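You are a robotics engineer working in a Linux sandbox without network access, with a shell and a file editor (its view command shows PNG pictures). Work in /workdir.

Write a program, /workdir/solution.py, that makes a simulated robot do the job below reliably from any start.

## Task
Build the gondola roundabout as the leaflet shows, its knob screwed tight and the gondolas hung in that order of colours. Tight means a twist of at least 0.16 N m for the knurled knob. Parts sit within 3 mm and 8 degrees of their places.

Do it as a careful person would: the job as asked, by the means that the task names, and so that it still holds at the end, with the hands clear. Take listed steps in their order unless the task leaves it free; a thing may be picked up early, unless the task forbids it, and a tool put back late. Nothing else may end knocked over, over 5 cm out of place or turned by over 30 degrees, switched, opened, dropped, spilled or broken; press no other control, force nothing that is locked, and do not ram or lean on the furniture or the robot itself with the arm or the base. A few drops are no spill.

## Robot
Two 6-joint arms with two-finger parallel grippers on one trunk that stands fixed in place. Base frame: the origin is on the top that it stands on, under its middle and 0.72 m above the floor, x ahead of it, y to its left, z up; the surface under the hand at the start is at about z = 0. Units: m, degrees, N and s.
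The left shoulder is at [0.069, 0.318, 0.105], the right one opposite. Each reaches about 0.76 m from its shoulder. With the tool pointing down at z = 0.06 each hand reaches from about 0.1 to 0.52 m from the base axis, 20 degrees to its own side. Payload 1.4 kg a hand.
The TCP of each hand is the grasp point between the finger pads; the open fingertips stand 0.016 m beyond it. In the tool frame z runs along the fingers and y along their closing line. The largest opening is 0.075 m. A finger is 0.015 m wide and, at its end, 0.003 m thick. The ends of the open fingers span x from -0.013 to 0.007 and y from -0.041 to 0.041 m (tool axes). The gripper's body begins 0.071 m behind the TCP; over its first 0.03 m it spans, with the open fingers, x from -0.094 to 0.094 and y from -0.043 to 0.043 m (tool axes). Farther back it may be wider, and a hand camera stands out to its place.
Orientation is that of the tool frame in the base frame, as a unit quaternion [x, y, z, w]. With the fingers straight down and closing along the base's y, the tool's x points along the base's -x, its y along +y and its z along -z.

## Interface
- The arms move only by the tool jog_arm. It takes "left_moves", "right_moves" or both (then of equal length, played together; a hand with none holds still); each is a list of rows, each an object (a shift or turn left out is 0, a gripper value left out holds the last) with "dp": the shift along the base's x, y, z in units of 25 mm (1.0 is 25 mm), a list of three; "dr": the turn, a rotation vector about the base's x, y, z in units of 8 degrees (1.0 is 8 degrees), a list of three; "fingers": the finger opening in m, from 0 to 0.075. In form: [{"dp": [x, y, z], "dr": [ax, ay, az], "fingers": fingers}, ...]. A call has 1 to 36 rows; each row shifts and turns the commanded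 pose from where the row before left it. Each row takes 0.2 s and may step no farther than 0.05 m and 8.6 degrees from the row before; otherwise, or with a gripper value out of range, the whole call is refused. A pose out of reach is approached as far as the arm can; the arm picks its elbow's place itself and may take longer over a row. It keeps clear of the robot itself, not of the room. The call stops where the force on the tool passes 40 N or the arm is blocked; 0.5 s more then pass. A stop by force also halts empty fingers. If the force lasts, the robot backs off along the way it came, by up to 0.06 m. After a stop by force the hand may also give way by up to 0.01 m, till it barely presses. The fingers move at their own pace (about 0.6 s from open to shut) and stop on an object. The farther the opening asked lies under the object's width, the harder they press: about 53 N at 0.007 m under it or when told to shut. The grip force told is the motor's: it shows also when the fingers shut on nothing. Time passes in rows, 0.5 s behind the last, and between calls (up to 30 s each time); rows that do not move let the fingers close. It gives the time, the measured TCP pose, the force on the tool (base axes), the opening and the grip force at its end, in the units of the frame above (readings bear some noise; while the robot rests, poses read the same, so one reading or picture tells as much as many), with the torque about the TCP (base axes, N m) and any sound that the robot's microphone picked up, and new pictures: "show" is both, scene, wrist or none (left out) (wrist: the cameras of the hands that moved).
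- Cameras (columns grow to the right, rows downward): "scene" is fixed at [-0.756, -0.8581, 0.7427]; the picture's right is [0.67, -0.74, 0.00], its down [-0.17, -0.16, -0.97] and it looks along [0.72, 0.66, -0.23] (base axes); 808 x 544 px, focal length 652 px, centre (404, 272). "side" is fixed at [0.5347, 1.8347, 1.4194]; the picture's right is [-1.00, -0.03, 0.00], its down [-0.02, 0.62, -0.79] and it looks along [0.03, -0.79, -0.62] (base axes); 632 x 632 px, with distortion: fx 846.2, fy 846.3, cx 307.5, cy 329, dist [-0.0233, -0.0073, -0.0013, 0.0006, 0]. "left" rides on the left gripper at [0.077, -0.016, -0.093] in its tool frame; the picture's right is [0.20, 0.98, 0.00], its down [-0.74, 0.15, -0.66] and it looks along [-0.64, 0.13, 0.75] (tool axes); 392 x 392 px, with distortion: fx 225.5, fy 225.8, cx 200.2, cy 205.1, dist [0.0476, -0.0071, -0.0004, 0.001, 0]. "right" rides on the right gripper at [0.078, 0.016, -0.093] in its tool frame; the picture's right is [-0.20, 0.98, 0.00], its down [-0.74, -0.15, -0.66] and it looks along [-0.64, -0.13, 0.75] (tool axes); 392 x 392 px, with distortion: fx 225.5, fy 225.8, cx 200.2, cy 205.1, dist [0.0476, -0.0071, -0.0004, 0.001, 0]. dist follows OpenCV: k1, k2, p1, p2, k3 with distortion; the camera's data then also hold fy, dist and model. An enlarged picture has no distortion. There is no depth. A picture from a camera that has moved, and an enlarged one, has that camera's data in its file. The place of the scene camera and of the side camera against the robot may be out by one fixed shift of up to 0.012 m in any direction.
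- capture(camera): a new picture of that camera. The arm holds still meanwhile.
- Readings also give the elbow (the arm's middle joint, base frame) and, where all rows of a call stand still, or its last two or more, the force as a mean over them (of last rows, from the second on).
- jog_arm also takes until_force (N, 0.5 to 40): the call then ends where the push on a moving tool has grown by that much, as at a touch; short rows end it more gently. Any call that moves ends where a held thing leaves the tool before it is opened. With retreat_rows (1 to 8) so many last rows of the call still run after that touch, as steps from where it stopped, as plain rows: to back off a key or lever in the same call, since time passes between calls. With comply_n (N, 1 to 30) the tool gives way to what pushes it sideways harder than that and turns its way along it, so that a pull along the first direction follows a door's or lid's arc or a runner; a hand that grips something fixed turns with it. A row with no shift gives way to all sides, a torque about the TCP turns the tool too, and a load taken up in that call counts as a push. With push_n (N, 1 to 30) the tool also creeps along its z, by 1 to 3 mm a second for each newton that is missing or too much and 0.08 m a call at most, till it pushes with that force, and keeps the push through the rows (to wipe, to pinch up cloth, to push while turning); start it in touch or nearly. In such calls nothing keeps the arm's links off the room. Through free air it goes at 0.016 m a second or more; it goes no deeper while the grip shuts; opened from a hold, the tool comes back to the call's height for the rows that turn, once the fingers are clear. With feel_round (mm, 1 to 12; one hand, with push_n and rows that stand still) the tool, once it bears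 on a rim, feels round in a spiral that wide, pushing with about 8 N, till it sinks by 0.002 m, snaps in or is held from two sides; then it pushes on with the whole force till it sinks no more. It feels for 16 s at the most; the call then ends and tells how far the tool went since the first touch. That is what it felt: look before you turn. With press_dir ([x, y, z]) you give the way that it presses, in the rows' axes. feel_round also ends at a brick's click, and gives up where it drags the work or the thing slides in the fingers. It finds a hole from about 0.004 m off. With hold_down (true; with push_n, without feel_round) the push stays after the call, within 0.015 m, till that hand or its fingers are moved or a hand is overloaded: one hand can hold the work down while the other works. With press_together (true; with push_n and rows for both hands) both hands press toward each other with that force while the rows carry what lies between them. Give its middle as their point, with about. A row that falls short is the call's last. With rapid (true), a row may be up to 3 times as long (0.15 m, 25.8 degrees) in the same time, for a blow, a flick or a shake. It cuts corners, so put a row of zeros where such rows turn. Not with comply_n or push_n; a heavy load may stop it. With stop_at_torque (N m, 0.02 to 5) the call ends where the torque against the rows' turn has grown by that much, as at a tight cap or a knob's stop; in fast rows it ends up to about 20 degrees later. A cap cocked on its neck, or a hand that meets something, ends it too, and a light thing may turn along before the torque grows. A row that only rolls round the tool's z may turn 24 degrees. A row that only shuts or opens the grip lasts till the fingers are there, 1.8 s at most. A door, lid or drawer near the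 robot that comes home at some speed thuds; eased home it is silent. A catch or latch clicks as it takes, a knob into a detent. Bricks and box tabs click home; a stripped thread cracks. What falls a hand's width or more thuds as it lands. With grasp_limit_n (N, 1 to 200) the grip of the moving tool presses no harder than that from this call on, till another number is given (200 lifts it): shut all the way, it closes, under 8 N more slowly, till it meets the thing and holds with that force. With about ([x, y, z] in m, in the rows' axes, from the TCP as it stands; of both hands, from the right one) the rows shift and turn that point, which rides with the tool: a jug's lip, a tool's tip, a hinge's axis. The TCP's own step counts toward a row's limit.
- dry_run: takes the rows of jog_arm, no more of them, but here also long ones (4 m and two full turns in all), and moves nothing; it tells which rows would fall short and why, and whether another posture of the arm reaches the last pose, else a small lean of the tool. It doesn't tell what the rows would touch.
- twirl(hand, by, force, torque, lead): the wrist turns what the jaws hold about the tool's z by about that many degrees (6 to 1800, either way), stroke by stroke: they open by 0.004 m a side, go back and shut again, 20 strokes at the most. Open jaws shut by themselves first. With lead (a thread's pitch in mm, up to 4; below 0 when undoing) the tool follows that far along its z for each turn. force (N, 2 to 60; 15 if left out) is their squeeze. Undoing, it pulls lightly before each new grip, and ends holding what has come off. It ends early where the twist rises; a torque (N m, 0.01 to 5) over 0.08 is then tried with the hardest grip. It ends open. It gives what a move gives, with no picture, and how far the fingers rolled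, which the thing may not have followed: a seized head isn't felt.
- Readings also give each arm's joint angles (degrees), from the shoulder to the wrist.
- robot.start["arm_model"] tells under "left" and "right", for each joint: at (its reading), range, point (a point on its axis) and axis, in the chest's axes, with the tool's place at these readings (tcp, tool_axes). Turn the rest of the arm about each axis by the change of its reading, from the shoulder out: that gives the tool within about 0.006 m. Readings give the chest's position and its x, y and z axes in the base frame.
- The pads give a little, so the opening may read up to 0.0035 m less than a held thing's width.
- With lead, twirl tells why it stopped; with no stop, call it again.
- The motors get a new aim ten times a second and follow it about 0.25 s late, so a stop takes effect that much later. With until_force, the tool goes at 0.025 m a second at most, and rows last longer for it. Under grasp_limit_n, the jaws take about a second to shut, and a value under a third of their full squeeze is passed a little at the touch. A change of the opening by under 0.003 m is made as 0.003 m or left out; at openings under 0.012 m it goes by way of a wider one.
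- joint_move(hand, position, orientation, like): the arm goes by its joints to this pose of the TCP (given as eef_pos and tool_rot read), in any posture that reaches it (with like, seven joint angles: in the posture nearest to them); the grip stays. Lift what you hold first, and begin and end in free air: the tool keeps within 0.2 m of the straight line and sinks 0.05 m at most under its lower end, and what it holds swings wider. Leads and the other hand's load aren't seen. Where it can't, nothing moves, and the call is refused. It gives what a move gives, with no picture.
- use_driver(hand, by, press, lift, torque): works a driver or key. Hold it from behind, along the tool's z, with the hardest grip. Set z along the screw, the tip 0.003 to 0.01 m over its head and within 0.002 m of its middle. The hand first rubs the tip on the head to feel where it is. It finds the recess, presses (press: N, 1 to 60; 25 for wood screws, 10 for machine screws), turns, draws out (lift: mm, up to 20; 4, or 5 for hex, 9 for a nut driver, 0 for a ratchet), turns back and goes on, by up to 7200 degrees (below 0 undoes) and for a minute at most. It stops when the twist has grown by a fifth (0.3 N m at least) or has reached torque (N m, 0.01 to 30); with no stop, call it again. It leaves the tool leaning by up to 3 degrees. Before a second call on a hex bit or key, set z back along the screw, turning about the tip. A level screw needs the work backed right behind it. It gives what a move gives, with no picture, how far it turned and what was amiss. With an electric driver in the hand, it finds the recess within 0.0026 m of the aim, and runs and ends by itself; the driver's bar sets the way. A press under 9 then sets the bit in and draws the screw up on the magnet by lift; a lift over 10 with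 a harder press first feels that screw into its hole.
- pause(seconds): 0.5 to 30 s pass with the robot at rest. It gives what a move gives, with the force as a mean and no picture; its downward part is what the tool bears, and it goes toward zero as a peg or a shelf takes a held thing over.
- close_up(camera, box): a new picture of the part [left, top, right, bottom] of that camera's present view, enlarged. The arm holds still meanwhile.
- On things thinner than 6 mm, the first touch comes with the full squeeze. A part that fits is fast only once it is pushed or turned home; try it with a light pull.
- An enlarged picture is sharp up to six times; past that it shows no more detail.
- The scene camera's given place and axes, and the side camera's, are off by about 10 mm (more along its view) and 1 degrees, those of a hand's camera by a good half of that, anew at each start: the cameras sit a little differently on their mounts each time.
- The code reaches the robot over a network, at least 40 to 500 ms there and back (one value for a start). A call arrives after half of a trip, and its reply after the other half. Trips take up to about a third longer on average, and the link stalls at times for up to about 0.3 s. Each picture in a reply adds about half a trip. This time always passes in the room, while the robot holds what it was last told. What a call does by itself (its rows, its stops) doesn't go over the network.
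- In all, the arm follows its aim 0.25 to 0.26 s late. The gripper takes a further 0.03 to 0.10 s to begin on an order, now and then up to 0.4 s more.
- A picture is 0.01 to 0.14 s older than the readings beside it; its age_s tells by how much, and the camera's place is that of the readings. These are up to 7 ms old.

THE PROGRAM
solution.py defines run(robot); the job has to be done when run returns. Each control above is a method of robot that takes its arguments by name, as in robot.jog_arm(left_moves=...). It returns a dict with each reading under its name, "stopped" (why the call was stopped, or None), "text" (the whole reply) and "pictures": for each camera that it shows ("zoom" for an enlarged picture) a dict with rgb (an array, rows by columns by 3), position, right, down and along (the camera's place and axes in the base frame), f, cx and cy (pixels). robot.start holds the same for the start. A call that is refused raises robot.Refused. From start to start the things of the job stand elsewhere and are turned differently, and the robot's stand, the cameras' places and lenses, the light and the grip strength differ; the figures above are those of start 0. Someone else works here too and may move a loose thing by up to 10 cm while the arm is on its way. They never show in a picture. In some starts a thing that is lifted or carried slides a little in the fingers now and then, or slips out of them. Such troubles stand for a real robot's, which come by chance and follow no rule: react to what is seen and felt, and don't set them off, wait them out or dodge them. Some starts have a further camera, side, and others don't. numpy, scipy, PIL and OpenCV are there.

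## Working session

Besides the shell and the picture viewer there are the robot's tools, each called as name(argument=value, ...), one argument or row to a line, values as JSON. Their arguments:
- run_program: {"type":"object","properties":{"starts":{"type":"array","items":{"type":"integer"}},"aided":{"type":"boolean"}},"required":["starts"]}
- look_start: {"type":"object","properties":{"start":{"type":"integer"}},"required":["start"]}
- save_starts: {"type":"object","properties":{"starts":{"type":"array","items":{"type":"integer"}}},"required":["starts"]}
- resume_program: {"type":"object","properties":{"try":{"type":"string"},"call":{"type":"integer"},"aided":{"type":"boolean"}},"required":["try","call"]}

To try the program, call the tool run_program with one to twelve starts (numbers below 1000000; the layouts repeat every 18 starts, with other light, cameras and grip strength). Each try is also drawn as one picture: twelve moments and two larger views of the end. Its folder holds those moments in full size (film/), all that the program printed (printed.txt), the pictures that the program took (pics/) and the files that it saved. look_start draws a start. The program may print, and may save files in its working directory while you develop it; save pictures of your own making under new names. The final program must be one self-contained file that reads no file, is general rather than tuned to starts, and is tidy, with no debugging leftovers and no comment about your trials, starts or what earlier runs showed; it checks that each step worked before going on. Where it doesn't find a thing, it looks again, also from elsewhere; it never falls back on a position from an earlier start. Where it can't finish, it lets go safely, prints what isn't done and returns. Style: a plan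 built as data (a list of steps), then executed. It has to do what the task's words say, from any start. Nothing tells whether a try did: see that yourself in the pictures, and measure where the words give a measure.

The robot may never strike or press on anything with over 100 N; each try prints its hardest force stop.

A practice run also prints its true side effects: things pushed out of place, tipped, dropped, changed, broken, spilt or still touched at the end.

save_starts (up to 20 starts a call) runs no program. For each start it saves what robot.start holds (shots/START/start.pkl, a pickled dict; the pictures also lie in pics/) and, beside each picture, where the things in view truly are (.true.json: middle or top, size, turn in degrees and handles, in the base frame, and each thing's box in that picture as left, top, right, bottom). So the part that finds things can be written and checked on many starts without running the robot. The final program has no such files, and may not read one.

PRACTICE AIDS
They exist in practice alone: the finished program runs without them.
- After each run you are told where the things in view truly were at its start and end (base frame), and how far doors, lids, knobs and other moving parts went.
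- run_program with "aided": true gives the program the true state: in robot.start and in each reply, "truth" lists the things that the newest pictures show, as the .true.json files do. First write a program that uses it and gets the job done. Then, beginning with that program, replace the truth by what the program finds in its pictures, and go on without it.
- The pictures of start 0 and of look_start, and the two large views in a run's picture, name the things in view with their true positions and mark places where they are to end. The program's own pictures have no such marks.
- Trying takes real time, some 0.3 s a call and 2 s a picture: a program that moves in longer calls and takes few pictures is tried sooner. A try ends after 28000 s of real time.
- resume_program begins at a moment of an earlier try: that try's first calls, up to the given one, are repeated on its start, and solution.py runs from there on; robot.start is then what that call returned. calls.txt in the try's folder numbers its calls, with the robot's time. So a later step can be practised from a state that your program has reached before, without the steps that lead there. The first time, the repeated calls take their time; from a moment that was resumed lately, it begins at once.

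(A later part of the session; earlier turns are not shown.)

View /workdir/dev/m.png

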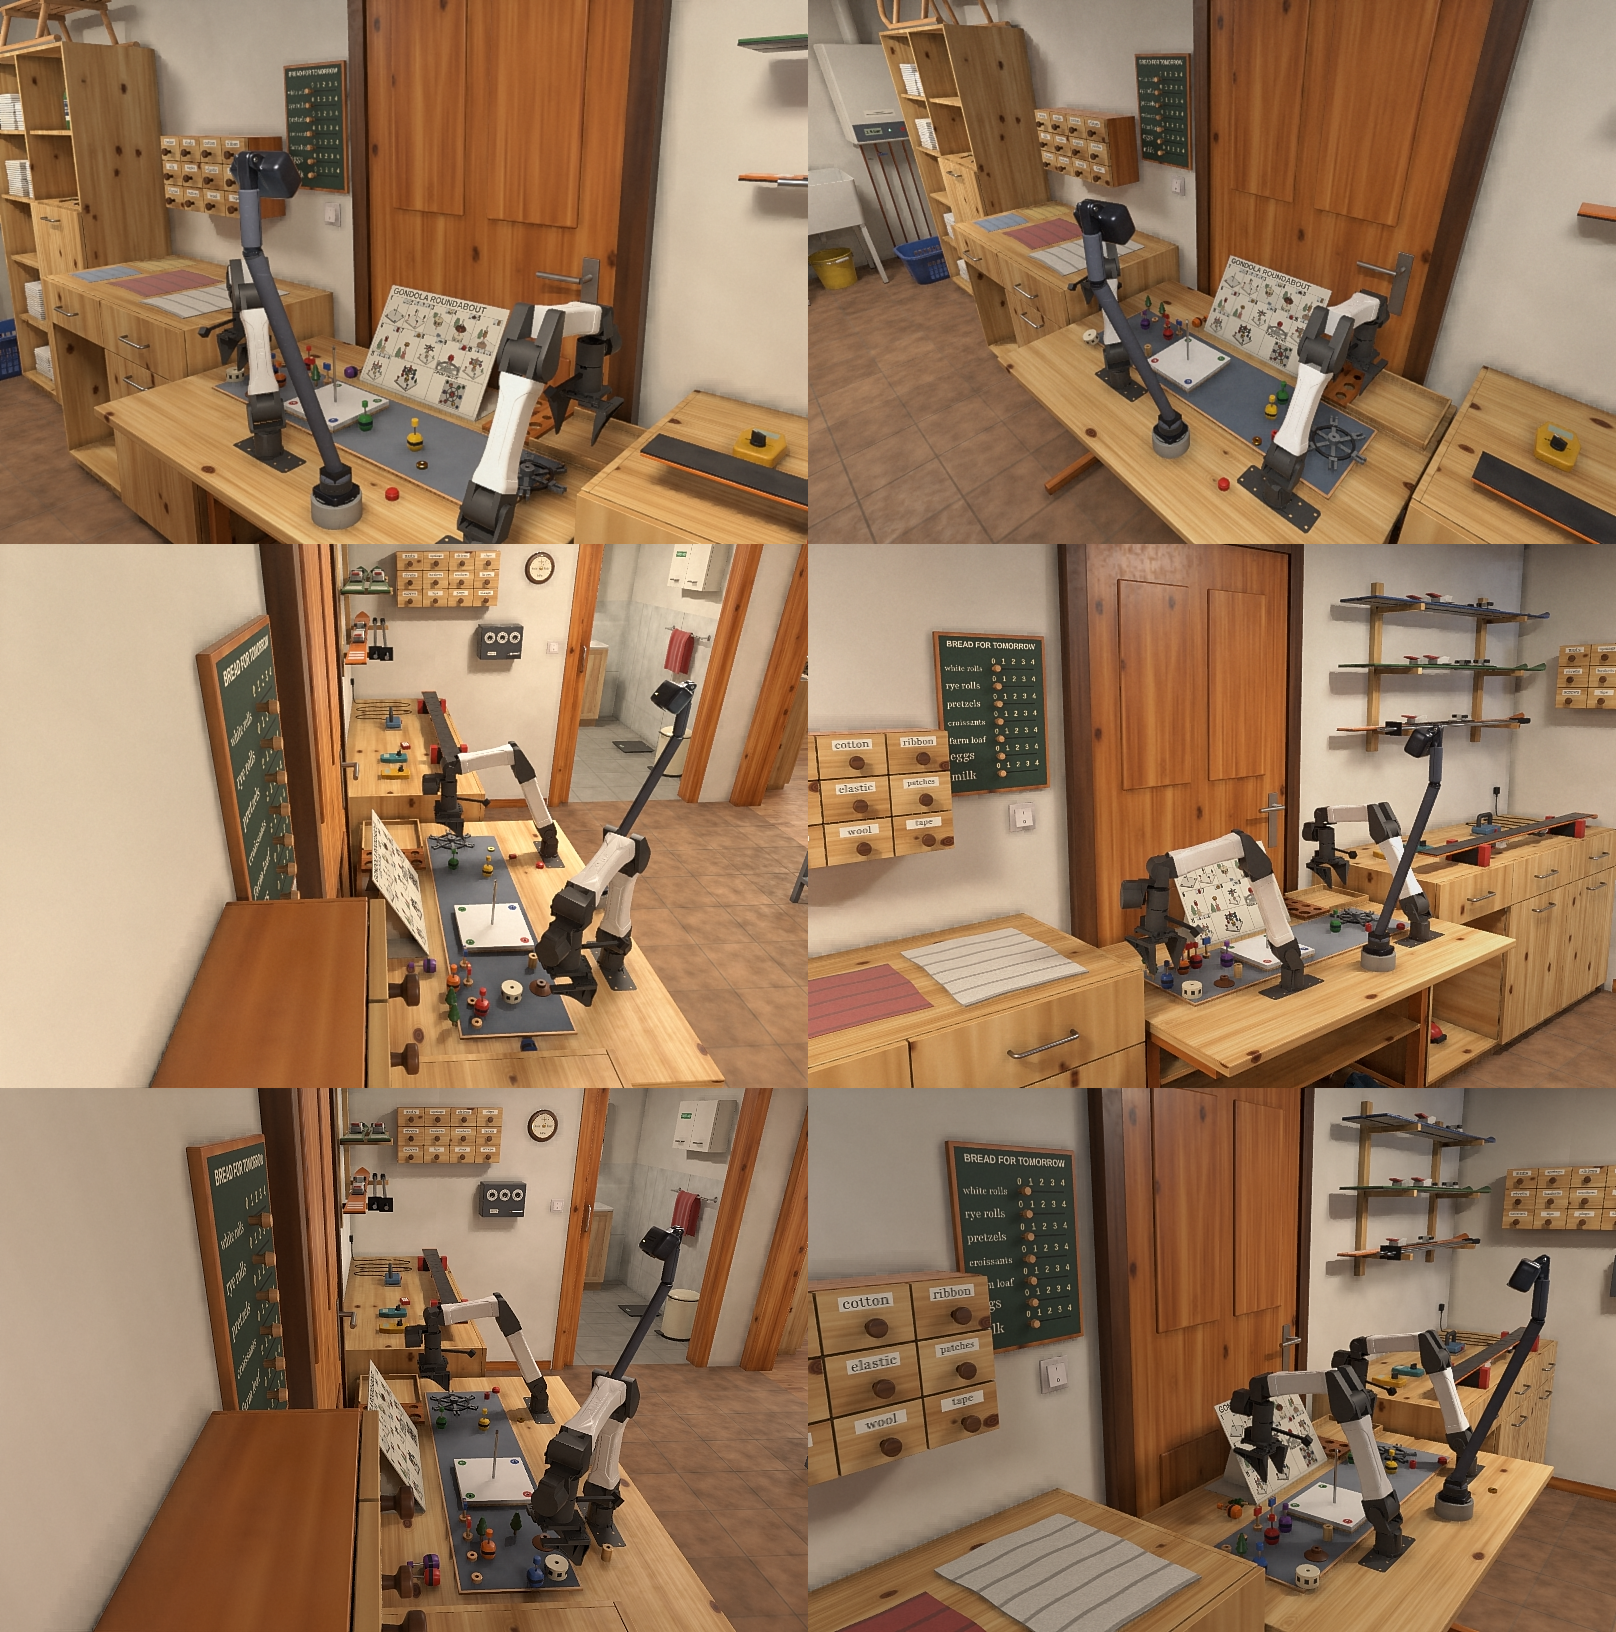

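```bash
cd /workdir; cat > solution.py <<'E'
from PIL import Image
def run(robot):
    r=robot.close_up(camera='scene',box=[355,280,515,425]); Image.fromarray(r['pictures']['zoom']['rgb']).save('leaf_all.png')
    print(r['text']); print({k:(v if k!='rgb' else v.shape) for k,v in r['pictures']['zoom'].items()})
    print([a for a in dir(robot) if not a.startswith('_')])
    print(robot.start.get('truth'))
E
```

```text
(no output)
```

run_program(
  starts=[0],
  aided=true,
)

```text
start 0: the program ran to its end; ended at 0 s after 1 calls; force stops 0; side effects: none; picture: runs/002_start0/film.png
truly, at the start (base frame, m): roundabout base middle [0.31, 0.345, 0.098], turned -90.0 degrees; toy fir middle [0.444, 0.721, 0.044], turned 26.0 degrees; toy fir middle [0.377, 0.502, 0.044], turned -14.0 degrees; red slalom flag middle [0.415, 0.564, 0.041], turned -90.0 degrees; blue slalom flag middle [0.415, 0.496, 0.041], turned -90.0 degrees; station house middle [0.256, 0.725, 0.024], turned 24.0 degrees; station roof middle [0.23, 0.59, 0.02], turned -90.0 degrees; long mast sleeve middle [0.245, 0.532, 0.027], turned -157.0 degrees; short mast sleeve middle [0.216, -0.194, 0.021], turned 81.0 degrees; bearing ring middle [0.236, -0.018, 0.014], turned 102.0 degrees; lift wheel middle [0.353, -0.212, 0.021], turned 88.0 degrees; red gondola middle [0.454, 0.623, 0.046], turned 91.0 degrees; yellow gondola middle [0.288, 0.048, 0.046], turned -111.0 degrees; blue gondola middle [0.342, 0.653, 0.046], turned -29.0 degrees; green gondola middle [0.283, 0.206, 0.046], turned 71.0 degrees; orange gondola middle [0.311, 0.584, 0.046], turned 113.0 degrees
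truly, at the end (base frame, m): roundabout base middle [0.31, 0.345, 0.098], turned -90.0 degrees; toy fir middle [0.444, 0.721, 0.044], turned 26.0 degrees; toy fir middle [0.377, 0.502, 0.044], turned -14.0 degrees; red slalom flag middle [0.415, 0.564, 0.041], turned -90.0 degrees; blue slalom flag middle [0.415, 0.496, 0.041], turned -90.0 degrees; station house middle [0.256, 0.725, 0.024], turned 24.0 degrees; station roof middle [0.23, 0.59, 0.02], turned -90.0 degrees; long mast sleeve middle [0.245, 0.532, 0.027], turned -157.0 degrees; short mast sleeve middle [0.216, -0.194, 0.021], turned 81.0 degrees; bearing ring middle [0.236, -0.018, 0.014], turned 102.0 degrees; lift wheel middle [0.353, -0.212, 0.021], turned 88.0 degrees; red gondola middle [0.454, 0.623, 0.046], turned 91.0 degrees; yellow gondola middle [0.288, 0.048, 0.046], turned -111.0 degrees; blue gondola middle [0.342, 0.653, 0.046], turned -29.0 degrees; green gondola middle [0.283, 0.206, 0.046], turned 71.0 degrees; orange gondola middle [0.311, 0.584, 0.046], turned 113.0 degrees
': array([-0.171 , -0.1564, -0.9728]), 'along': array([ 0.718 ,  0.6564, -0.2317]), 'f': 2447.2, 'cx': 287.7, 'cy': -30.0, 'age_s': 0.045, 'rgb': (544, 808, 3)}
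['Refused', 'start']
[{'name': 'roundabout base', 'centre': [0.31, 0.345, 0.098], 'size': [0.2, 0.2, 0.178], 'yaw': -90.0, 'tilt': 0, 'foot_top_z': [0.009, 0.187]}, {'name': 'toy fir', 'centre': [0.444, 0.721, 0.044], 'size': [0.03, 0.03, 0.069], 'yaw': 26.0, 'tilt': 0, 'foot_top_z': [0.009, 0.078]}, {'name': 'toy fir', 'centre': [0.377, 0.502, 0.044], 'size': [0.03, 0.03, 0.069], 'yaw': -14.0, 'tilt': 0, 'foot_top_z': [0.009, 0.078]}, {'name': 'red slalom flag', 'centre': [0.415, 0.564, 0.041], 'size': [0.026, 0.009, 0.064], 'yaw': -90.0, 'tilt': 0, 'foot_top_z': [0.009, 0.073]}, {'name': 'blue slalom flag', 'centre': [0.415, 0.496, 0.041], 'size': [0.026, 0.009, 0.064], 'yaw': -90.0, 'tilt': 0, 'foot_top_z': [0.009, 0.073]}, {'name': 'station house', 'centre': [0.256, 0.725, 0.024], 'size': [0.052, 0.049, 0.03], 'yaw': 24.0, 'tilt': 0, 'foot_top_z': [0.009, 0.039]}, {'name': 'station roof', 'centre': [0.23, 0.59, 0.02], 'size': [0.058, 0.055, 0.022], 'yaw': -90.0, 'tilt': 0, 'foot_top_z': [0.009, 0.031]}, {'name': 'long mast sleeve', 'centre': [0.245, 0.532, 0.027], 'size': [0.024, 0.023, 0.036], 'yaw': -157.0, 'tilt': 0, 'foot_top_z': [0.009, 0.045]}, {'name': 'short mast sleeve', 'centre': [0.216, -0.194, 0.021], 'size': [0.02, 0.019, 0.024], 'yaw': 81.0, 'tilt': 0, 'foot_top_z': [0.009, 0.033]}, {'name': 'bearing ring', 'centre': [0.236, -0.018, 0.014], 'size': [0.026, 0.025, 0.009], 'yaw': 102.0, 'tilt': 0, 'foot_top_z': [0.009, 0.018]}, {'name': 'lift wheel', 'centre': [0.353, -0.212, 0.021], 'size': [0.182, 0.166, 0.024], 'yaw': 88.0, 'tilt': 0, 'foot_top_z': [0.009, 0.033]}, {'name': 'red gondola', 'centre': [0.454, 0.623, 0.046], 'size': [0.034, 0.034, 0.074], 'yaw': 91.0, 'tilt': 0, 'foot_top_z': [0.009, 0.083]}, {'name': 'yellow gondola', 'centre': [0.288, 0.048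, 0.046], 'size': [0.034, 0.034, 0.074], 'yaw': -111.0, 'tilt': 0, 'foot_top_z': [0.009, 0.083]}, {'name': 'blue gondola', 'centre': [0.342, 0.653, 0.046], 'size': [0.034, 0.034, 0.074], 'yaw': -29.0, 'tilt': 0, 'foot_top_z': [0.009, 0.083]}, {'name': 'green gondola', 'centre': [0.283, 0.206, 0.046], 'size': [0.034, 0.034, 0.074], 'yaw': 71.0, 'tilt': 0, 'foot_top_z': [0.009, 0.083]}, {'name': 'orange gondola', 'centre': [0.311, 0.584, 0.046], 'size': [0.034, 0.034, 0.074], 'yaw': 113.0, 'tilt': 0, 'foot_top_z': [0.009, 0.083]}]
```

```bash
cd /workdir; ls -R runs/002_start0; cat runs/002_start0/calls.txt; head -c 1500 runs/002_start0/printed.txt
```

```text
runs/002_start0:
calls.txt
film
film.png
leaf_all.png
pics
printed.txt
solution.py

runs/002_start0/film:
00_0s.png
01_0s.png
02_0s.png
03_0s.png
04_0s.png
05_0s.png
06_0s.png
07_0s.png
08_0s.png
09_0s.png
10_0s.png
11_0s.png

runs/002_start0/pics:
000_left.json
000_left.png
000_right.json
000_right.png
000_scene.json
000_scene.png
000_side.json
000_side.png
001_zoom.json
001_zoom.png
1 0.2 s close_up
3.75 times; it has an f, cx and cy of its own
{'position': array([-0.756 , -0.8581,  0.7427]), 'right': array([ 0.6747, -0.7381,  0.    ]), 'down': array([-0.171 , -0.1564, -0.9728]), 'along': array([ 0.718 ,  0.6564, -0.2317]), 'f': 2447.2, 'cx': 287.7, 'cy': -30.0, 'age_s': 0.045, 'rgb': (544, 808, 3)}
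['Refused', 'start']
[{'name': 'roundabout base', 'centre': [0.31, 0.345, 0.098], 'size': [0.2, 0.2, 0.178], 'yaw': -90.0, 'tilt': 0, 'foot_top_z': [0.009, 0.187]}, {'name': 'toy fir', 'centre': [0.444, 0.721, 0.044], 'size': [0.03, 0.03, 0.069], 'yaw': 26.0, 'tilt': 0, 'foot_top_z': [0.009, 0.078]}, {'name': 'toy fir', 'centre': [0.377, 0.502, 0.044], 'size': [0.03, 0.03, 0.069], 'yaw': -14.0, 'tilt': 0, 'foot_top_z': [0.009, 0.078]}, {'name': 'red slalom flag', 'centre': [0.415, 0.564, 0.041], 'size': [0.026, 0.009, 0.064], 'yaw': -90.0, 'tilt': 0, 'foot_top_z': [0.009, 0.073]}, {'name': 'blue slalom flag', 'centre': [0.415, 0.496, 0.041], 'size': [0.026, 0.009, 0.064], 'yaw': -90.0, 'tilt': 0, 'foot_top_z': [0.009, 0.073]}, {'name': 'station house', 'centre': [0.256, 0.725, 0.024], 'size': [0.052, 0.049, 0.03], 'yaw': 24.0, 'tilt': 0, 'foot_top_z': [0.009, 0.039]}, {'name': 'station roof', 'centre': [0.23, 0.59, 0.02], 'size': [0.058, 0.055, 0.022], 'yaw': -90.0, 'tilt': 0, 'foot_top_z': [0.009, 0.031]}, {'name': 'long mast sleeve', 'centre': [0.245, 0.532, 0.027], 'size': [0.024, 0.023, 0.036], 'yaw': -157.0, 'tilt': 0, 'foot_top_z': [0.009, 0.045]}, {'name': 'short mast 
```

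View /workdir/runs/002_start0/leaf_all.png

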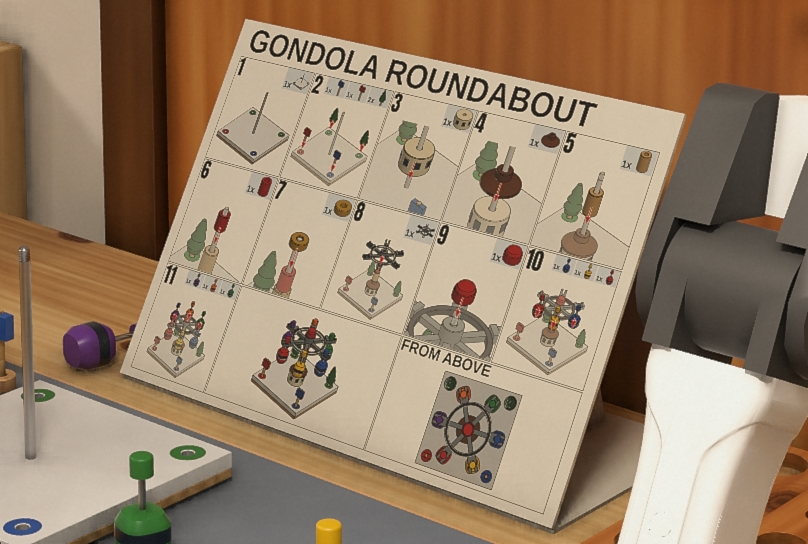

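```bash
cd /workdir; cat > dev/base0.py <<'E'
import numpy as np, pickle, time, os
from scipy.spatial.transform import Rotation as Rot
from PIL import Image
np.set_printoptions(precision=4,suppress=True,linewidth=160)
DOWN=np.array([[-1,0,0],[0,1,0],[0,0,-1.]])
def Rz(a): return Rot.from_euler('z',a,degrees=True).as_matrix()
def Ry(a): return Rot.from_euler('y',a,degrees=True).as_matrix()
def Rx(a): return Rot.from_euler('x',a,degrees=True).as_matrix()
class H:
    def __init__(s,robot):
        s.r=robot; s.last=robot.start; s.n=0; s.log=[]
        s.cmd={h:s.pose(h) for h in ('left','right')}
    def pose(s,h):
        return np.array(s.last[h+'_eef_pos']),Rot.from_quat(s.last[h+'_tool_rot']).as_matrix()
    def go(s,h,p,R=None,fingers=None,step=0.03,still=0,**kw):
        p0,R0=s.cmd[h]
        if R is None: R=R0
        p=np.array(p,float)
        rv=Rot.from_matrix(R@R0.T).as_rotvec(degrees=True)
        n=int(max(1,np.ceil(np.linalg.norm(p-p0)/step),np.ceil(np.linalg.norm(rv)/7)))
        row={'dp':((p-p0)/n/0.025).tolist(),'dr':(rv/n/8).tolist()}
        if fingers is not None: row['fingers']=fingers
        rows=[row]*n+[{}]*still
        for i in range(0,len(rows),36):
            s.last=s.r.jog_arm(**{h+'_moves':rows[i:i+36]},**kw)
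        s.cmd[h]=(p,R)
        pm,Rm=s.pose(h)
        print(h,'t',s.last['time_s'],'cmd',p,'err mm',(pm-p)*1000,'deg',Rot.from_matrix(Rm@R.T).as_rotvec(degrees=True).round(2),'F',s.last[h+'_contact_force'],'q',s.last[h+'_joint angles'],s.last['stopped'])
        return s.last
    def pic(s,cam,box=None,name=None):
        r=s.r.capture(camera=cam) if box is None else s.r.close_up(camera=cam,box=[int(b) for b in box])
        P=r['pictures'][cam if box is None else 'zoom']
        s.n+=1
        name=name or f'p{s.n:03d}'
        Image.fromarray(P['rgb']).save(name+'.png')
        d={k:v for k,v in s.last.items() if k!='pictures'}
        d['pic']=P; d['cam']=cam; d['truth']=r.get('truth')
        pickle.dump(d,open(name+'.pkl','wb'))
        return P
E
cat dev/base0.py > solution.py; cat >> solution.py <<'E'
def run(robot):
    h=H(robot)
    print(os.getcwd())
    h.go('left',[0.2,0.6,0.3],DOWN)
    h.go('left',[0.40,0.25,0.30],Ry(-15)@DOWN)
    print(h.last['text'])
    for i in range(3): h.go('left',[0.40,0.25,0.30])
    h.pic('left')
    h.go('left',[0.40,0.25,0.30],Ry(0)@DOWN)
    h.pic('left')
    h.go('right',[0.3,-0.25,0.3],DOWN)
    h.pic('right')
    h.go('right',[0.3,-0.05,0.3],Rz(45)@DOWN)
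    h.pic('right')
    r=robot.capture(camera='left'); print(r.keys(), r['text'])
E
```

```text
(no output)
```

run_program(
  starts=[0],
  aided=true,
)

```text
start 0: the program ran to its end; ended at 14 s after 13 calls; force stops 0; side effects: none; picture: runs/003_start0/film.png
truly, at the start (base frame, m): roundabout base middle [0.31, 0.345, 0.098], turned -90.0 degrees; toy fir middle [0.444, 0.721, 0.044], turned 26.0 degrees; toy fir middle [0.377, 0.502, 0.044], turned -14.0 degrees; red slalom flag middle [0.415, 0.564, 0.041], turned -90.0 degrees; blue slalom flag middle [0.415, 0.496, 0.041], turned -90.0 degrees; station house middle [0.256, 0.725, 0.024], turned 24.0 degrees; station roof middle [0.23, 0.59, 0.02], turned -90.0 degrees; long mast sleeve middle [0.245, 0.532, 0.027], turned -157.0 degrees; short mast sleeve middle [0.216, -0.194, 0.021], turned 81.0 degrees; bearing ring middle [0.236, -0.018, 0.014], turned 102.0 degrees; lift wheel middle [0.353, -0.212, 0.021], turned 88.0 degrees; red gondola middle [0.454, 0.623, 0.046], turned 91.0 degrees; yellow gondola middle [0.288, 0.048, 0.046], turned -111.0 degrees; blue gondola middle [0.342, 0.653, 0.046], turned -29.0 degrees; green gondola middle [0.283, 0.206, 0.046], turned 71.0 degrees; orange gondola middle [0.311, 0.584, 0.046], turned 113.0 degrees
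truly, at the end (base frame, m): roundabout base middle [0.305, 0.329, 0.098], turned -86.0 degrees; toy fir middle [0.444, 0.721, 0.044], turned 26.0 degrees; toy fir middle [0.377, 0.502, 0.044], turned -14.0 degrees; red slalom flag middle [0.415, 0.564, 0.041], turned -90.0 degrees; blue slalom flag middle [0.415, 0.496, 0.041], turned -90.0 degrees; station house middle [0.256, 0.725, 0.024], turned 24.0 degrees; station roof middle [0.23, 0.59, 0.02], turned -90.0 degrees; long mast sleeve middle [0.245, 0.532, 0.027], turned -157.0 degrees; short mast sleeve middle [0.216, -0.194, 0.021], turned 81.0 degrees; bearing ring middle [0.236, -0.018, 0.014], turned 101.0 degrees; lift wheel middle [0.353, -0.212, 0.021], turned 88.0 degrees; red gondola middle [0.454, 0.623, 0.046], turned 91.0 degrees; yellow gondola middle [0.288, 0.048, 0.046], turned -111.0 degrees; blue gondola middle [0.342, 0.653, 0.046], turned -29.0 degrees; green gondola middle [0.283, 0.206, 0.046], turned 71.0 degrees; orange gondola middle [0.311, 0.584, 0.046], turned 113.0 degrees
/workdir/runs/003_start0
left t 1.4 cmd [0.2 0.6 0.3] err mm [ -11.2   23.8 -143.6] deg [0.23 0.46 0.69] F [0.2, 0.5, -0.3] q [-61.7, 22.2, 0.0, 70.8, 87.1, 90.5, -61.0] None
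left t 4.9 cmd [0.4  0.25 0.3 ] err mm [ -20.8   27.1 -143.1] deg [ 1.79  3.05 -1.27] F [0.5, -0.2, -1.8] q [4.9, 9.6, 0.0, 86.0, 72.6, 92.4, 3.2] None
time_s: 4.9
left_eef_pos: [0.3792, 0.2771, 0.1569]
left_tool_rot: [0.013, 0.994, 0.014, 0.104]
left_contact_force: [0.5, -0.2, -1.8]
left_torque: [0.1, 0.14, -0.01]
left_opening: 0.0749
left_gripper_force: 0.1
left_joint angles: [4.9, 9.6, 0.0, 86.0, 72.6, 92.4, 3.2]
left_elbow: [0.1241, 0.2941, 0.365]
right_eef_pos: [0.3981, -0.2947, 0.1215]
right_tool_rot: [0.003, 1.0, 0.005, -0.01]
right_contact_force: [0.2, 0.7, 0.9]
right_torque: [0.02, 0.0, 0.0]
right_opening: 0.0749
right_gripper_force: 0.1
right_joint angles: [0.5, 26.1, 0.0, 73.5, 81.7, 89.3, 0.8]
right_elbow: [0.1959, -0.2992, 0.3422]
left joints allow a turn about the tool's z of: [130.0, -110.0]
chest position: [0.0, 0.0001, 0.1051]
chest axes: [[1.0, -0.0001, -0.0001], [0.0001, 1.0, 0.0], [0.0001, 0.0, 1.0]]
left t 5.8 cmd [0.4  0.25 0.3 ] err mm [ -14.4   24.5 -142.9] deg [1.12 1.56 0.26] F [0.1, 0.5, -0.7] q [5.0, 9.6, 0.0, 86.0, 71.0, 92.2, 4.9] None
left t 6.8 cmd [0.4  0.25 0.3 ] err mm [ -14.4   24.5 -142.9] deg [1.12 1.56 0.26] F [-0.7, 0.4, -0.3] q [5.0, 9.6, 0.0, 86.0, 71.0, 92.2, 4.9] None
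left t 7.8 cmd [0.4  0.25 0.3 ] err mm [ -14.4   24.5 -142.9] deg [1.12 1.56 0.26] F [-0.6, 0.0, -0.1] q [5.0, 9.6, 0.0, 86.0, 71.0, 92.2, 4.9] None
left t 9.8 cmd [0.4  0.25 0.3 ] err mm [ -11.2   22.5 -138.3] deg [ 1.15 -1.72  0.23] F [-1.2, 0.8, -1.1] q [4.8, 22.5, 0.0, 68.9, 87.1, 91.3, 5.0] None
right t 11.3 cmd [ 0.3  -0.25  0.3 ] err mm [  79.9  -37.3 -149. ] deg [0.69 1.26 0.23] F [0.7, -0.4, -0.9] q [1.7, 22.4, 0.0, 71.9, 86.9, 89.3, 1.6] None
right t 13.2 cmd [ 0.3  -0.05  0.3 ] err mm [  74.2 -168.1 -142.4] deg [  0.9    0.25 -30.99] F [-1.5, -0.9, -1.1] q [14.1, 22.4, 0.0, 70.3, 87.2, 89.1, 0.2] None
dict_keys(['stopped', 'text', 'taken', 'truth', 'pictures']) taken
```

```bash
cd /workdir; cat > dev/mont.py <<'E'
import sys
from PIL import Image, ImageDraw
def mont(files,out,cols=None,scale=1.0,label=True):
    ims=[Image.open(f).convert('RGB') if isinstance(f,str) else Image.fromarray(f) for f in files]
    ims=[m.resize((int(m.width*scale),int(m.height*scale)),Image.LANCZOS) for m in ims]
    cols=cols or min(len(ims),4)
    W=max(m.width for m in ims);H=max(m.height for m in ims)
    o=Image.new('RGB',(W*cols,H*((len(ims)+cols-1)//cols)))
    for i,m in enumerate(ims):
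        if label and isinstance(files[i],str): ImageDraw.Draw(m).text((3,3),files[i].split('/')[-1][:-4],fill=(255,255,0))
        o.paste(m,((i%cols)*W,(i//cols)*H))
    o.save(out)
if __name__=='__main__':
    mont(sys.argv[3:],'/workdir/dev/m.png',int(sys.argv[1]),float(sys.argv[2]))
E
python3 dev/mont.py 2 1.5 runs/003_start0/p00*.png; python3 -c "
import pickle
for s in (0,5,10):
    d=pickle.load(open(f'shots/{s}/start.pkl','rb'))
    print(d['arm_model']['left'])
"; pip list 2>/dev/null; which gcc g++ cc
```

```text
{'at': [-62.46, 22.25, 0.0, 81.54, 76.24, 90.55, -61.55], 'range': [[-148.0, 173.0], [-88.0, 118.0], [0.0, 0.0], [2.0, 175.0], [-88.0, 88.0], [2.0, 178.0], [-118.0, 118.0]], 'point': [[0.06, 0.3, -0.0409], [0.0693, 0.3177, 0.0], [0.0693, 0.3177, 0.0], [0.1155, 0.4063, 0.2444], [0.2321, 0.63, 0.2443], [0.2503, 0.665, 0.1702], [0.2318, 0.6301, 0.135]], 'axis': [[0.0, 0.0, -1.0], [-0.8867, 0.4624, 0.0], [0.0, 0.0, 0.0], [-0.8867, 0.4624, 0.0], [-0.8867, 0.4624, 0.0], [0.4624, 0.8867, -0.0005], [0.0088, -0.004, 1.0]], 'slides': [False, False, False, False, False, False, False], 'tcp': [0.1866, 0.63, 0.0044], 'tool_axes': [[-0.9998, -0.0159, 0.0087], [-0.0159, 0.9999, 0.0042], [-0.0088, 0.004, -1.0]]}
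{'at': [0.6, 25.22, 0.0, 75.37, 80.27, 89.35, 0.7], 'range': [[-148.0, 173.0], [-88.0, 118.0], [0.0, 0.0], [2.0, 175.0], [-88.0, 88.0], [2.0, 178.0], [-118.0, 118.0]], 'point': [[0.06, 0.3, -0.0409], [0.08, 0.2998, 0.0], [0.08, 0.2998, 0.0], [0.1925, 0.2986, 0.2389], [0.4443, 0.296, 0.2528], [0.4827, 0.2956, 0.1783], [0.4427, 0.2956, 0.1436]], 'axis': [[0.0, 0.0, -1.0], [0.0104, 0.9999, 0.0], [0.0, 0.0, 0.0], [0.0104, 0.9999, 0.0], [0.0104, 0.9999, 0.0], [0.9998, -0.0104, -0.0149], [0.015, 0.0113, 0.9998]], 'slides': [False, False, False, False, False, False, False], 'tcp': [0.3967, 0.294, 0.0132], 'tool_axes': [[-0.9999, -0.0018, 0.015], [-0.002, 0.9999, -0.0112], [-0.015, -0.0113, -0.9998]]}
{'at': [0.6, 25.24, 0.0, 76.3, 79.29, 89.25, 0.72], 'range': [[-148.0, 173.0], [-88.0, 118.0], [0.0, 0.0], [2.0, 175.0], [-88.0, 88.0], [2.0, 178.0], [-118.0, 118.0]], 'point': [[0.06, 0.3, -0.0409], [0.08, 0.2998, 0.0], [0.08, 0.2998, 0.0], [0.1926, 0.2986, 0.2388], [0.4446, 0.296, 0.2486], [0.483, 0.2956, 0.174], [0.443, 0.2956, 0.1393]], 'axis': [[0.0, 0.0, -1.0], [0.0104, 0.9999, 0.0], [0.0, 0.0, 0.0], [0.0104, 0.9999, 0.0], [0.0104, 0.9999, 0.0], [0.9998, -0.0104, -0.0146], [0.0148, 0.013, 0.9998]], 'slides': [False, False, False, False, False, False, False], 'tcp': [0.3971, 0.2938, 0.009], 'tool_axes': [[-0.9999, -0.0022, 0.0148], [-0.0024, 0.9999, -0.013], [-0.0148, -0.013, -0.9998]]}which: no gcc in (/usr/local/sbin:/usr/local/bin:/usr/sbin:/usr/bin:/sbin:/bin)
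which: no g++ in (/usr/local/sbin:/usr/local/bin:/usr/sbin:/usr/bin:/sbin:/bin)
which: no cc in (/usr/local/sbin:/usr/local/bin:/usr/sbin:/usr/bin:/sbin:/bin)
```

View /workdir/dev/m.png

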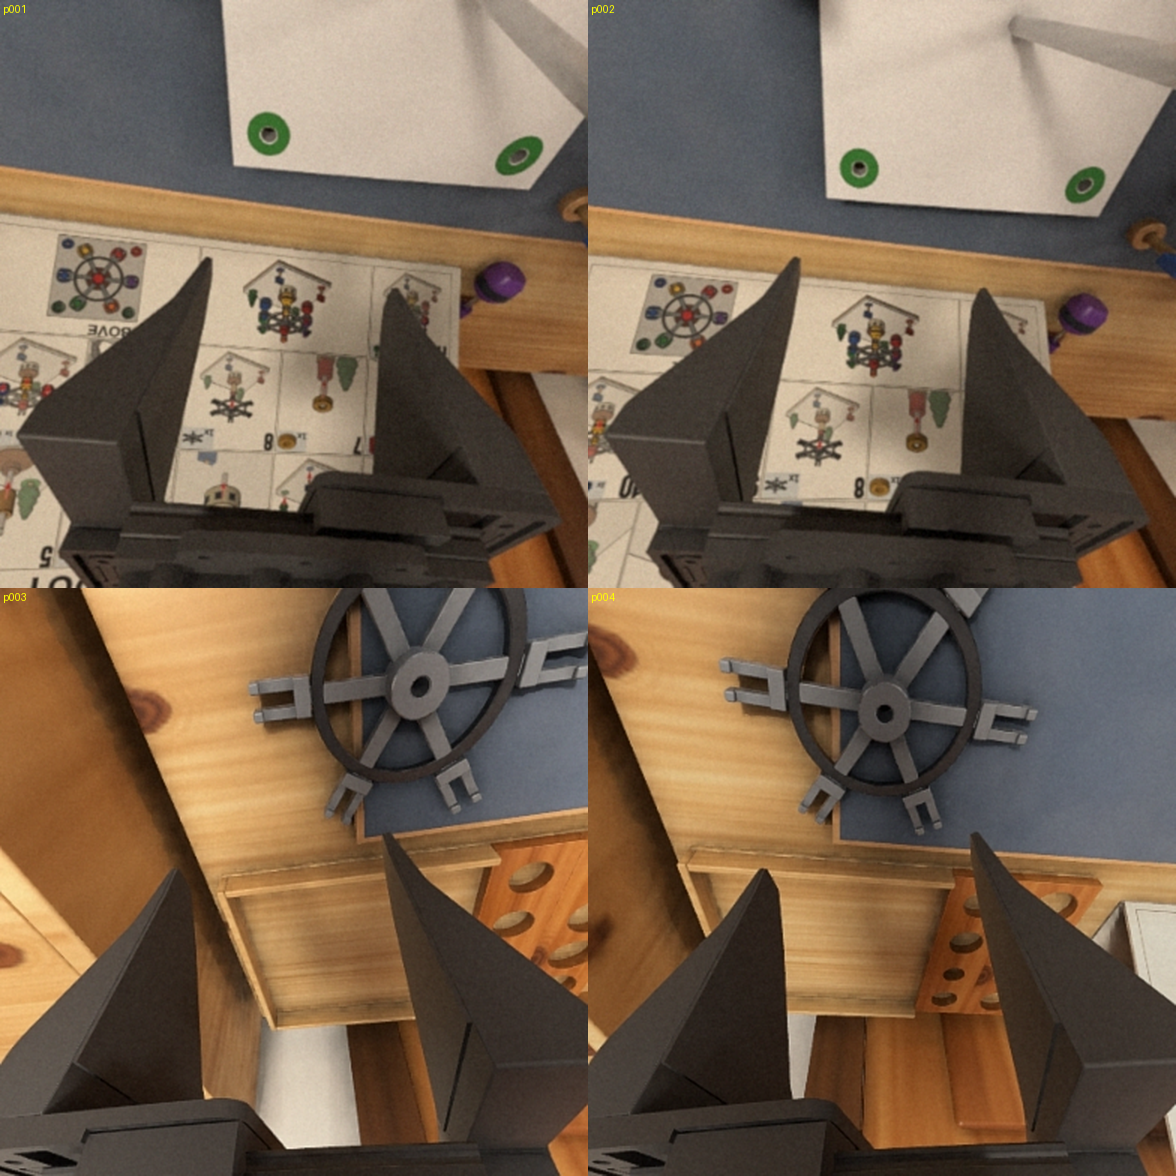

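```bash
cd /workdir; cat > dev/kin0.py <<'E'
import pickle,numpy as np
from scipy.spatial.transform import Rotation as Rot
np.set_printoptions(precision=4,suppress=True,linewidth=160)
for s in (0,5):
  d=pickle.load(open(f'/workdir/shots/{s}/start.pkl','rb'))
  for h in ('left','right'):
    m=d['arm_model'][h]
    P=np.array(m['point']);A=np.array(m['axis']);tcp=np.array(m['tcp']);R=np.array(m['tool_axes'])
    print('quatR',Rot.from_quat(d[h+'_tool_rot']).as_matrix().round(3).tolist(),R.round(3).tolist())
    tgt=[0,0,0,90,0,90,0]
    for i in range(7):
        if i==2: continue
        r=Rot.from_rotvec(A[i]/np.linalg.norm(A[i])*np.radians(tgt[i]-m['at'][i])).as_matrix()
        P[i+1:]=(P[i+1:]-P[i])@r.T+P[i];A[i+1:]=A[i+1:]@r.T;tcp=r@(tcp-P[i])+P[i];R=r@R
    print(h);print(np.c_[P,A]);print(tcp);print(R)
E
python3 dev/kin0.py
```

```text
quatR [[-1.0, -0.016, -0.008], [-0.016, 1.0, 0.004], [0.008, 0.004, -1.0]] [[-1.0, -0.016, 0.009], [-0.016, 1.0, 0.004], [-0.009, 0.004, -1.0]]
left
[[ 0.06    0.3    -0.0409  0.      0.     -1.    ]
 [ 0.08    0.2999  0.      0.      1.      0.    ]
 [ 0.08    0.2999  0.      0.      0.      0.    ]
 [ 0.0799  0.2999  0.264   0.      1.      0.    ]
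 [ 0.325   0.3     0.3241  0.      1.     -0.    ]
 [ 0.399   0.3     0.3636 -0.      0.      1.    ]
 [ 0.4343  0.3     0.3241 -1.     -0.     -0.    ]]
[0.5652 0.3    0.28  ]
[[ 0.0175  0.0001  0.9999]
 [-0.0001  1.     -0.    ]
 [-0.9998 -0.0001  0.0175]]
quatR [[-1.0, 0.006, -0.022], [0.006, 1.0, 0.01], [0.022, 0.01, -1.0]] [[-1.0, 0.006, 0.022], [0.007, 1.0, 0.011], [-0.022, 0.011, -1.0]]
right
[[ 0.06   -0.3    -0.0409  0.      0.      1.    ]
 [ 0.08   -0.3     0.     -0.0001  1.      0.    ]
 [ 0.08   -0.3     0.      0.      0.      0.    ]
 [ 0.08   -0.3     0.264  -0.0001  1.      0.    ]
 [ 0.3249 -0.2999  0.3241 -0.0001  1.      0.    ]
 [ 0.399  -0.3     0.3636 -0.0001 -0.     -1.    ]
 [ 0.4343 -0.3     0.324   1.      0.0002 -0.0001]]
[ 0.5653 -0.3     0.2801]
[[ 0.0436 -0.0003  0.999 ]
 [-0.0002  1.      0.0003]
 [-0.999  -0.0001  0.0436]]
quatR [[-1.0, -0.002, -0.016], [-0.002, 1.0, -0.01], [0.016, -0.01, -1.0]] [[-1.0, -0.002, 0.015], [-0.002, 1.0, -0.011], [-0.015, -0.011, -1.0]]
left
[[ 0.06    0.3    -0.0409  0.      0.     -1.    ]
 [ 0.08    0.3    -0.     -0.0001  1.      0.    ]
 [ 0.08    0.3    -0.      0.      0.      0.    ]
 [ 0.08    0.3     0.2641 -0.0001  1.      0.    ]
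 [ 0.325   0.3     0.324  -0.0001  1.      0.    ]
 [ 0.3989  0.3     0.3635 -0.0001 -0.      1.    ]
 [ 0.4342  0.3     0.3241 -1.      0.     -0.0001]]
[0.5653 0.3    0.28  ]
[[ 0.0301  0.0001  0.9995]
 [ 0.0002  1.      0.    ]
 [-0.9996  0.0002  0.0301]]
quatR [[-1.0, 0.002, -0.018], [0.002, 1.0, 0.01], [0.018, 0.01, -1.0]] [[-1.0, 0.002, 0.018], [0.002, 1.0, 0.01], [-0.018, 0.01, -1.0]]
right
[[ 0.06   -0.3    -0.0409  0.      0.      1.    ]
 [ 0.08   -0.3    -0.     -0.      1.      0.    ]
 [ 0.08   -0.3    -0.      0.      0.      0.    ]
 [ 0.0801 -0.3     0.264  -0.      1.      0.    ]
 [ 0.325  -0.2999  0.324  -0.      1.     -0.    ]
 [ 0.399  -0.3     0.3635 -0.0002 -0.     -1.    ]
 [ 0.4342 -0.3     0.324   1.     -0.     -0.0002]]
[ 0.5652 -0.2999  0.2799]
[[ 0.0356 -0.      0.9994]
 [-0.0001  1.      0.0001]
 [-0.9993 -0.0001  0.0356]]
```

```bash
cd /workdir; cat > dev/kin.py <<'E'
import math
import numpy as np
from scipy.spatial.transform import Rotation as Rot
def Rx(a):
    c,s=math.cos(math.radians(a)),math.sin(math.radians(a)); return np.array([[1,0,0],[0,c,-s],[0,s,c]])
def Ry(a):
    c,s=math.cos(math.radians(a)),math.sin(math.radians(a)); return np.array([[c,0,s],[0,1,0],[-s,0,c]])
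def Rz(a):
    c,s=math.cos(math.radians(a)),math.sin(math.radians(a)); return np.array([[c,-s,0],[s,c,0],[0,0,1]])
DOWN=np.diag([-1.,1,-1])
SIDE={'left':1,'right':-1}
TOOL=np.array([0.0441,0,0.1662]); L1=0.264; L2=math.hypot(.245,.06); BEND=math.degrees(math.atan2(.06,.245)); L3=0.074
# own joints: yaw, shoulder, elbow, pitch, swing, roll
def from_reading(h,a):
    s=SIDE[h]; return np.array([-s*a[0],a[1],a[3],a[4],s*(a[5]-90),-s*a[6]])
def limits(h):
    return (np.array([-173 if h=='left' else -148,-88,2,-88,-88,-118.]),np.array([148 if h=='left' else 173,118,175,88,88,118.]))
def fk(h,q,pts=False):
    R=Rz(q[0]); sh=np.array([.06,.3*SIDE[h],.105])+R[:,0]*.02
    R=R@Ry(q[1]); el=sh+R[:,2]*L1
    R=R@Ry(q[2]-90); w4=el+R@[.245,0,.06]
    R=R@Ry(q[3]); w5=w4+R[:,0]*L3
    R=R@Rz(q[4])@Rx(q[5])@Ry(90); p=w5+R@TOOL
    return (p,R,(sh,el,w4,w5)) if pts else (p,R)
def ik(h,p,R):
    w=p-R@TOOL-[.06,.3*SIDE[h],.105]
    yaw=math.degrees(math.atan2(w[1],w[0]))
    M=Rz(-yaw)@R@Ry(-90)
    sw=math.degrees(math.asin(max(-1,min(1,M[1,0])))); ph=math.atan2(-M[2,0],M[0,0]); roll=math.degrees(math.atan2(-M[1,2],M[1,1]))
    r=math.hypot(w[0],w[1])-.02-L3*math.cos(ph); z=w[2]+L3*math.sin(ph)
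    d=math.hypot(r,z); c=(d*d-L1*L1-L2*L2)/(2*L1*L2)
    if abs(c)>1: return None
    b=math.acos(c); q1=math.degrees(math.atan2(r,z)-math.atan2(L2*math.sin(b),L1+L2*c)); q2=math.degrees(b)+BEND
    return np.array([yaw,q1,q2,math.degrees(ph)-(q1+q2-90),sw,roll])
def slack(h,q):
    if q is None: return -99
    lo,hi=limits(h); return min((q-lo).min(),(hi-q).min())
def tool(yaw,tilt): return Rz(yaw)@Ry(-tilt)@DOWN
E
cat > dev/t1.py <<'E'
from kin import *
import pickle
np.set_printoptions(precision=4,suppress=True,linewidth=200)
d=pickle.load(open('/workdir/shots/0/start.pkl','rb'))
for h in SIDE:
    q=from_reading(h,d['arm_model'][h]['at']);p,R=fk(h,q);print(q,p,d[h+'_eef_pos'],Rot.from_matrix(R).as_quat(),d[h+'_tool_rot'],ik(h,p,R))
for r,z in ((0.226,0.215),(0.226,0.04),(0.33,0.215),(0.33,0.04),(0.5,0.215),(0.69,0.215)):
    print('r',r,'z',z,' yaw 0..180 step 10')
    for tilt in range(-60,91,10):
        print(f'{tilt:4d}',''.join('#' if slack('left',ik('left',np.array([.06+r,.3,z]),tool(y,tilt)))>3 else '.' for y in range(0,181,10)))
E
cd dev; python3 t1.py > /tmp/o; head -2 /tmp/o; tail -n +3 /tmp/o | pr -6 -t -w 200
```

```text
[62.46 22.25 81.54 76.24  0.55 61.55] [0.1865 0.63   0.1094] [0.1867, 0.6298, 0.1095] [-0.0079  1.      0.002  -0.0044] [-0.008, 1.0, 0.002, -0.004] [62.46 22.25 81.54 76.24  0.55 61.55]
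[ 0.46 26.06 73.5  81.68  0.64  0.83] [ 0.3982 -0.2948  0.1215] [0.3981, -0.295, 0.1215] [ 0.0033  0.9999  0.0055 -0.0109] [0.003, 1.0, 0.005, -0.011] [ 0.46 26.06 73.5  81.68  0.64  0.83]
r 0.226 z 0.215	 yaw 0..180 step r 0.226 z 0.04	 yaw 0..180 step  r 0.33 z 0.215  yaw 0..180 step  r 0.33 z 0.04  yaw 0..180 step 1 r 0.5 z 0.215  yaw 0..180 step 1 r 0.69 z 0.215  yaw 0..180 step
 -60 .............##....	  -60 ........#######....	   -60 ............##.....	    -60 .........#####.....	     -60 ............#......	      -60 ...................
 -50 .............##....	  -50 ......#########....	   -50 ...........###.....	    -50 ........######.....	     -50 ............#......	      -50 ...................
 -40 .............##....	  -40 ....###########....	   -40 ............##.....	    -40 .......#######.....	     -40 ............#......	      -40 ...................
 -30 ..............#....	  -30 ###############....	   -30 ............##.....	    -30 ......########.....	     -30 ...................	      -30 ...................
 -20 ...................	  -20 ##############.....	   -20 ...................	    -20 ..###########......	     -20 ...................	      -20 ...................
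 -10 ...................	  -10 ##############.....	   -10 ...................	    -10 #############......	     -10 ...................	      -10 ...................
   0 ...................	    0 #############......	     0 ...................	      0 #############......	       0 ...................	     	0 ...................
  10 ...................	   10 ############.......	    10 ...................	     10 ############.......	      10 ...................	       10 ...................
  20 #####..............	   20 ############.......	    20 #####..............	     20 ############.......	      20 ...................	       20 ...................
  30 ######.............	   30 ###########........	    30 #######............	     30 ###########........	      30 ...................	       30 ...................
  40 ######.............	   40 ##########.........	    40 #######............	     40 ##########.........	      40 #####..............	       40 ...................
  50 ######.............	   50 #########..........	    50 #######............	     50 #########..........	      50 ######.............	       50 ...................
  60 ######.............	   60 .#######...........	    60 #######............	     60 #########..........	      60 #######............	       60 ...................
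  70 ######.............	   70 ....###............	    70 #######............	     70 ########...........	      70 #######............	       70 #..................
  80 #####..............	   80 ....##.............	    80 #######............	     80 ..#####............	      80 ########...........	       80 ####...............
  90 ####...............	   90 ...................	    90 ######.............	     90 ...................	      90 #######............	       90 #####..............
```

```bash
cd /workdir; cat > dev/base0.py <<'E'
import pickle, time, os
from PIL import Image
np.set_printoptions(precision=4,suppress=True,linewidth=160)
CAMP={'left':np.array([0.077,-0.016,-0.093]),'right':np.array([0.078,0.016,-0.093])}
def proj(P,X):
    d=np.asarray(X,float)-P['position']; z=d@P['along']; x=d@P['right']/z; y=d@P['down']/z
    if 'dist' in P:
        r2=x*x+y*y; k=1+P['dist'][0]*r2+P['dist'][1]*r2*r2; x=x*k;y=y*k
    return np.stack([P['f']*x+P['cx'],P.get('fy',P['f'])*y+P['cy']],-1)
class H:
    def __init__(s,robot):
        s.r=robot; s.last=robot.start; s.n=0; s.log=[]
        s.cmd={h:s.pose(h) for h in ('left','right')}
    def pose(s,h):
        return np.array(s.last[h+'_eef_pos']),Rot.from_quat(s.last[h+'_tool_rot']).as_matrix()
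    def go(s,h,p,R=None,fingers=None,step=0.03,still=0,joint=False,**kw):
        p0,R0=s.cmd[h]
        if R is None: R=R0
        p=np.array(p,float)
        rv=Rot.from_matrix(R@R0.T).as_rotvec(degrees=True)
        n=int(max(1,np.ceil(np.linalg.norm(p-p0)/step),np.ceil(np.linalg.norm(rv)/6)))
        if joint:
            n=int(n*1.3)+1
            q0,q1=ik(h,p0,R0),ik(h,p,R); path=[fk(h,q0+(q1-q0)*i/n) for i in range(n+1)]
        else: path=[(p0+(p-p0)*i/n,Rot.from_rotvec(rv*i/n,degrees=True).as_matrix()@R0) for i in range(n+1)]
        sl=min(slack(h,ik(h,*a)) for a in path)
        assert sl>0.5,(sl,ik(h,p,R))
        rows=[{'dp':((b[0]-a[0])/.025).tolist(),'dr':(Rot.from_matrix(b[1]@a[1].T).as_rotvec(degrees=True)/8).tolist()} for a,b in zip(path,path[1:])]
        if fingers is not None: rows[0]['fingers']=fingers
        rows+=[{}]*still
        for i in range(0,len(rows),36):
            s.last=s.r.jog_arm(**{h+'_moves':rows[i:i+36]},**kw)
        s.cmd[h]=(p,R)
        pm,Rm=s.pose(h)
        print(h,'t',s.last['time_s'],'cmd',p,'err',((pm-p)*1000).round(1),Rot.from_matrix(Rm@R.T).as_rotvec(degrees=True).round(1),'dq',(from_reading(h,s.last[h+'_joint angles'])-ik(h,p,R)).round(1),'F',s.last[h+'_contact_force'],s.last['stopped'] or '')
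        return s.last
    def pic(s,cam,box=None,name=None):
        r=s.r.capture(camera=cam) if box is None else s.r.close_up(camera=cam,box=[int(b) for b in box])
        P=r['pictures'][cam if box is None else 'zoom']
        s.n+=1
        name=name or f'p{s.n:03d}'
        Image.fromarray(P['rgb']).save(name+'.png')
        d={k:v for k,v in s.last.items() if k!='pictures'}
        d['pic']=P; d['cam']=cam; d['truth']=r.get('truth')
        pickle.dump(d,open(name+'.pkl','wb'))
        return P
    def zoom(s,cam,P,X,half,name=None):
        u=proj(P,X); Hh,W=P['rgb'].shape[:2]
        u=np.clip(u,half,[W-half,Hh-half])
        return s.pic(cam,[u[0]-half,u[1]-half,u[0]+half,u[1]+half],name)
E
cat dev/kin.py dev/base0.py > solution.py; cat >> solution.py <<'E'
def run(robot):
    h=H(robot)
    h.go('left',[0.2,0.6,0.28],tool(50,35),joint=True)
    h.go('left',[0.42,0.25,0.33],tool(-5,40),joint=True)
    h.go('left',[0.42,0.25,0.33])
    P=h.pic('left')
    for x in (0,130,260):
        for y in (40,150):
            h.pic('left',[x,y,x+132,y+132])
    p=np.array([0.42,0.25,0.33])
    for k in range(3):
        for sg in (1,-1):
            for i in range(8):
                p[k]+=0.001*sg; h.go('left',p)
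    h.go('right',[0.35,-0.2,0.25],tool(20,35),joint=True)
    h.pic('right')
    for cam in ('scene','side'):
        for a in ('left','right'):
            p,R=h.pose(a); h.zoom(cam,robot.start['pictures'][cam],p+R@[0,0,-0.07],60)
E
```

```text
(no output)
```

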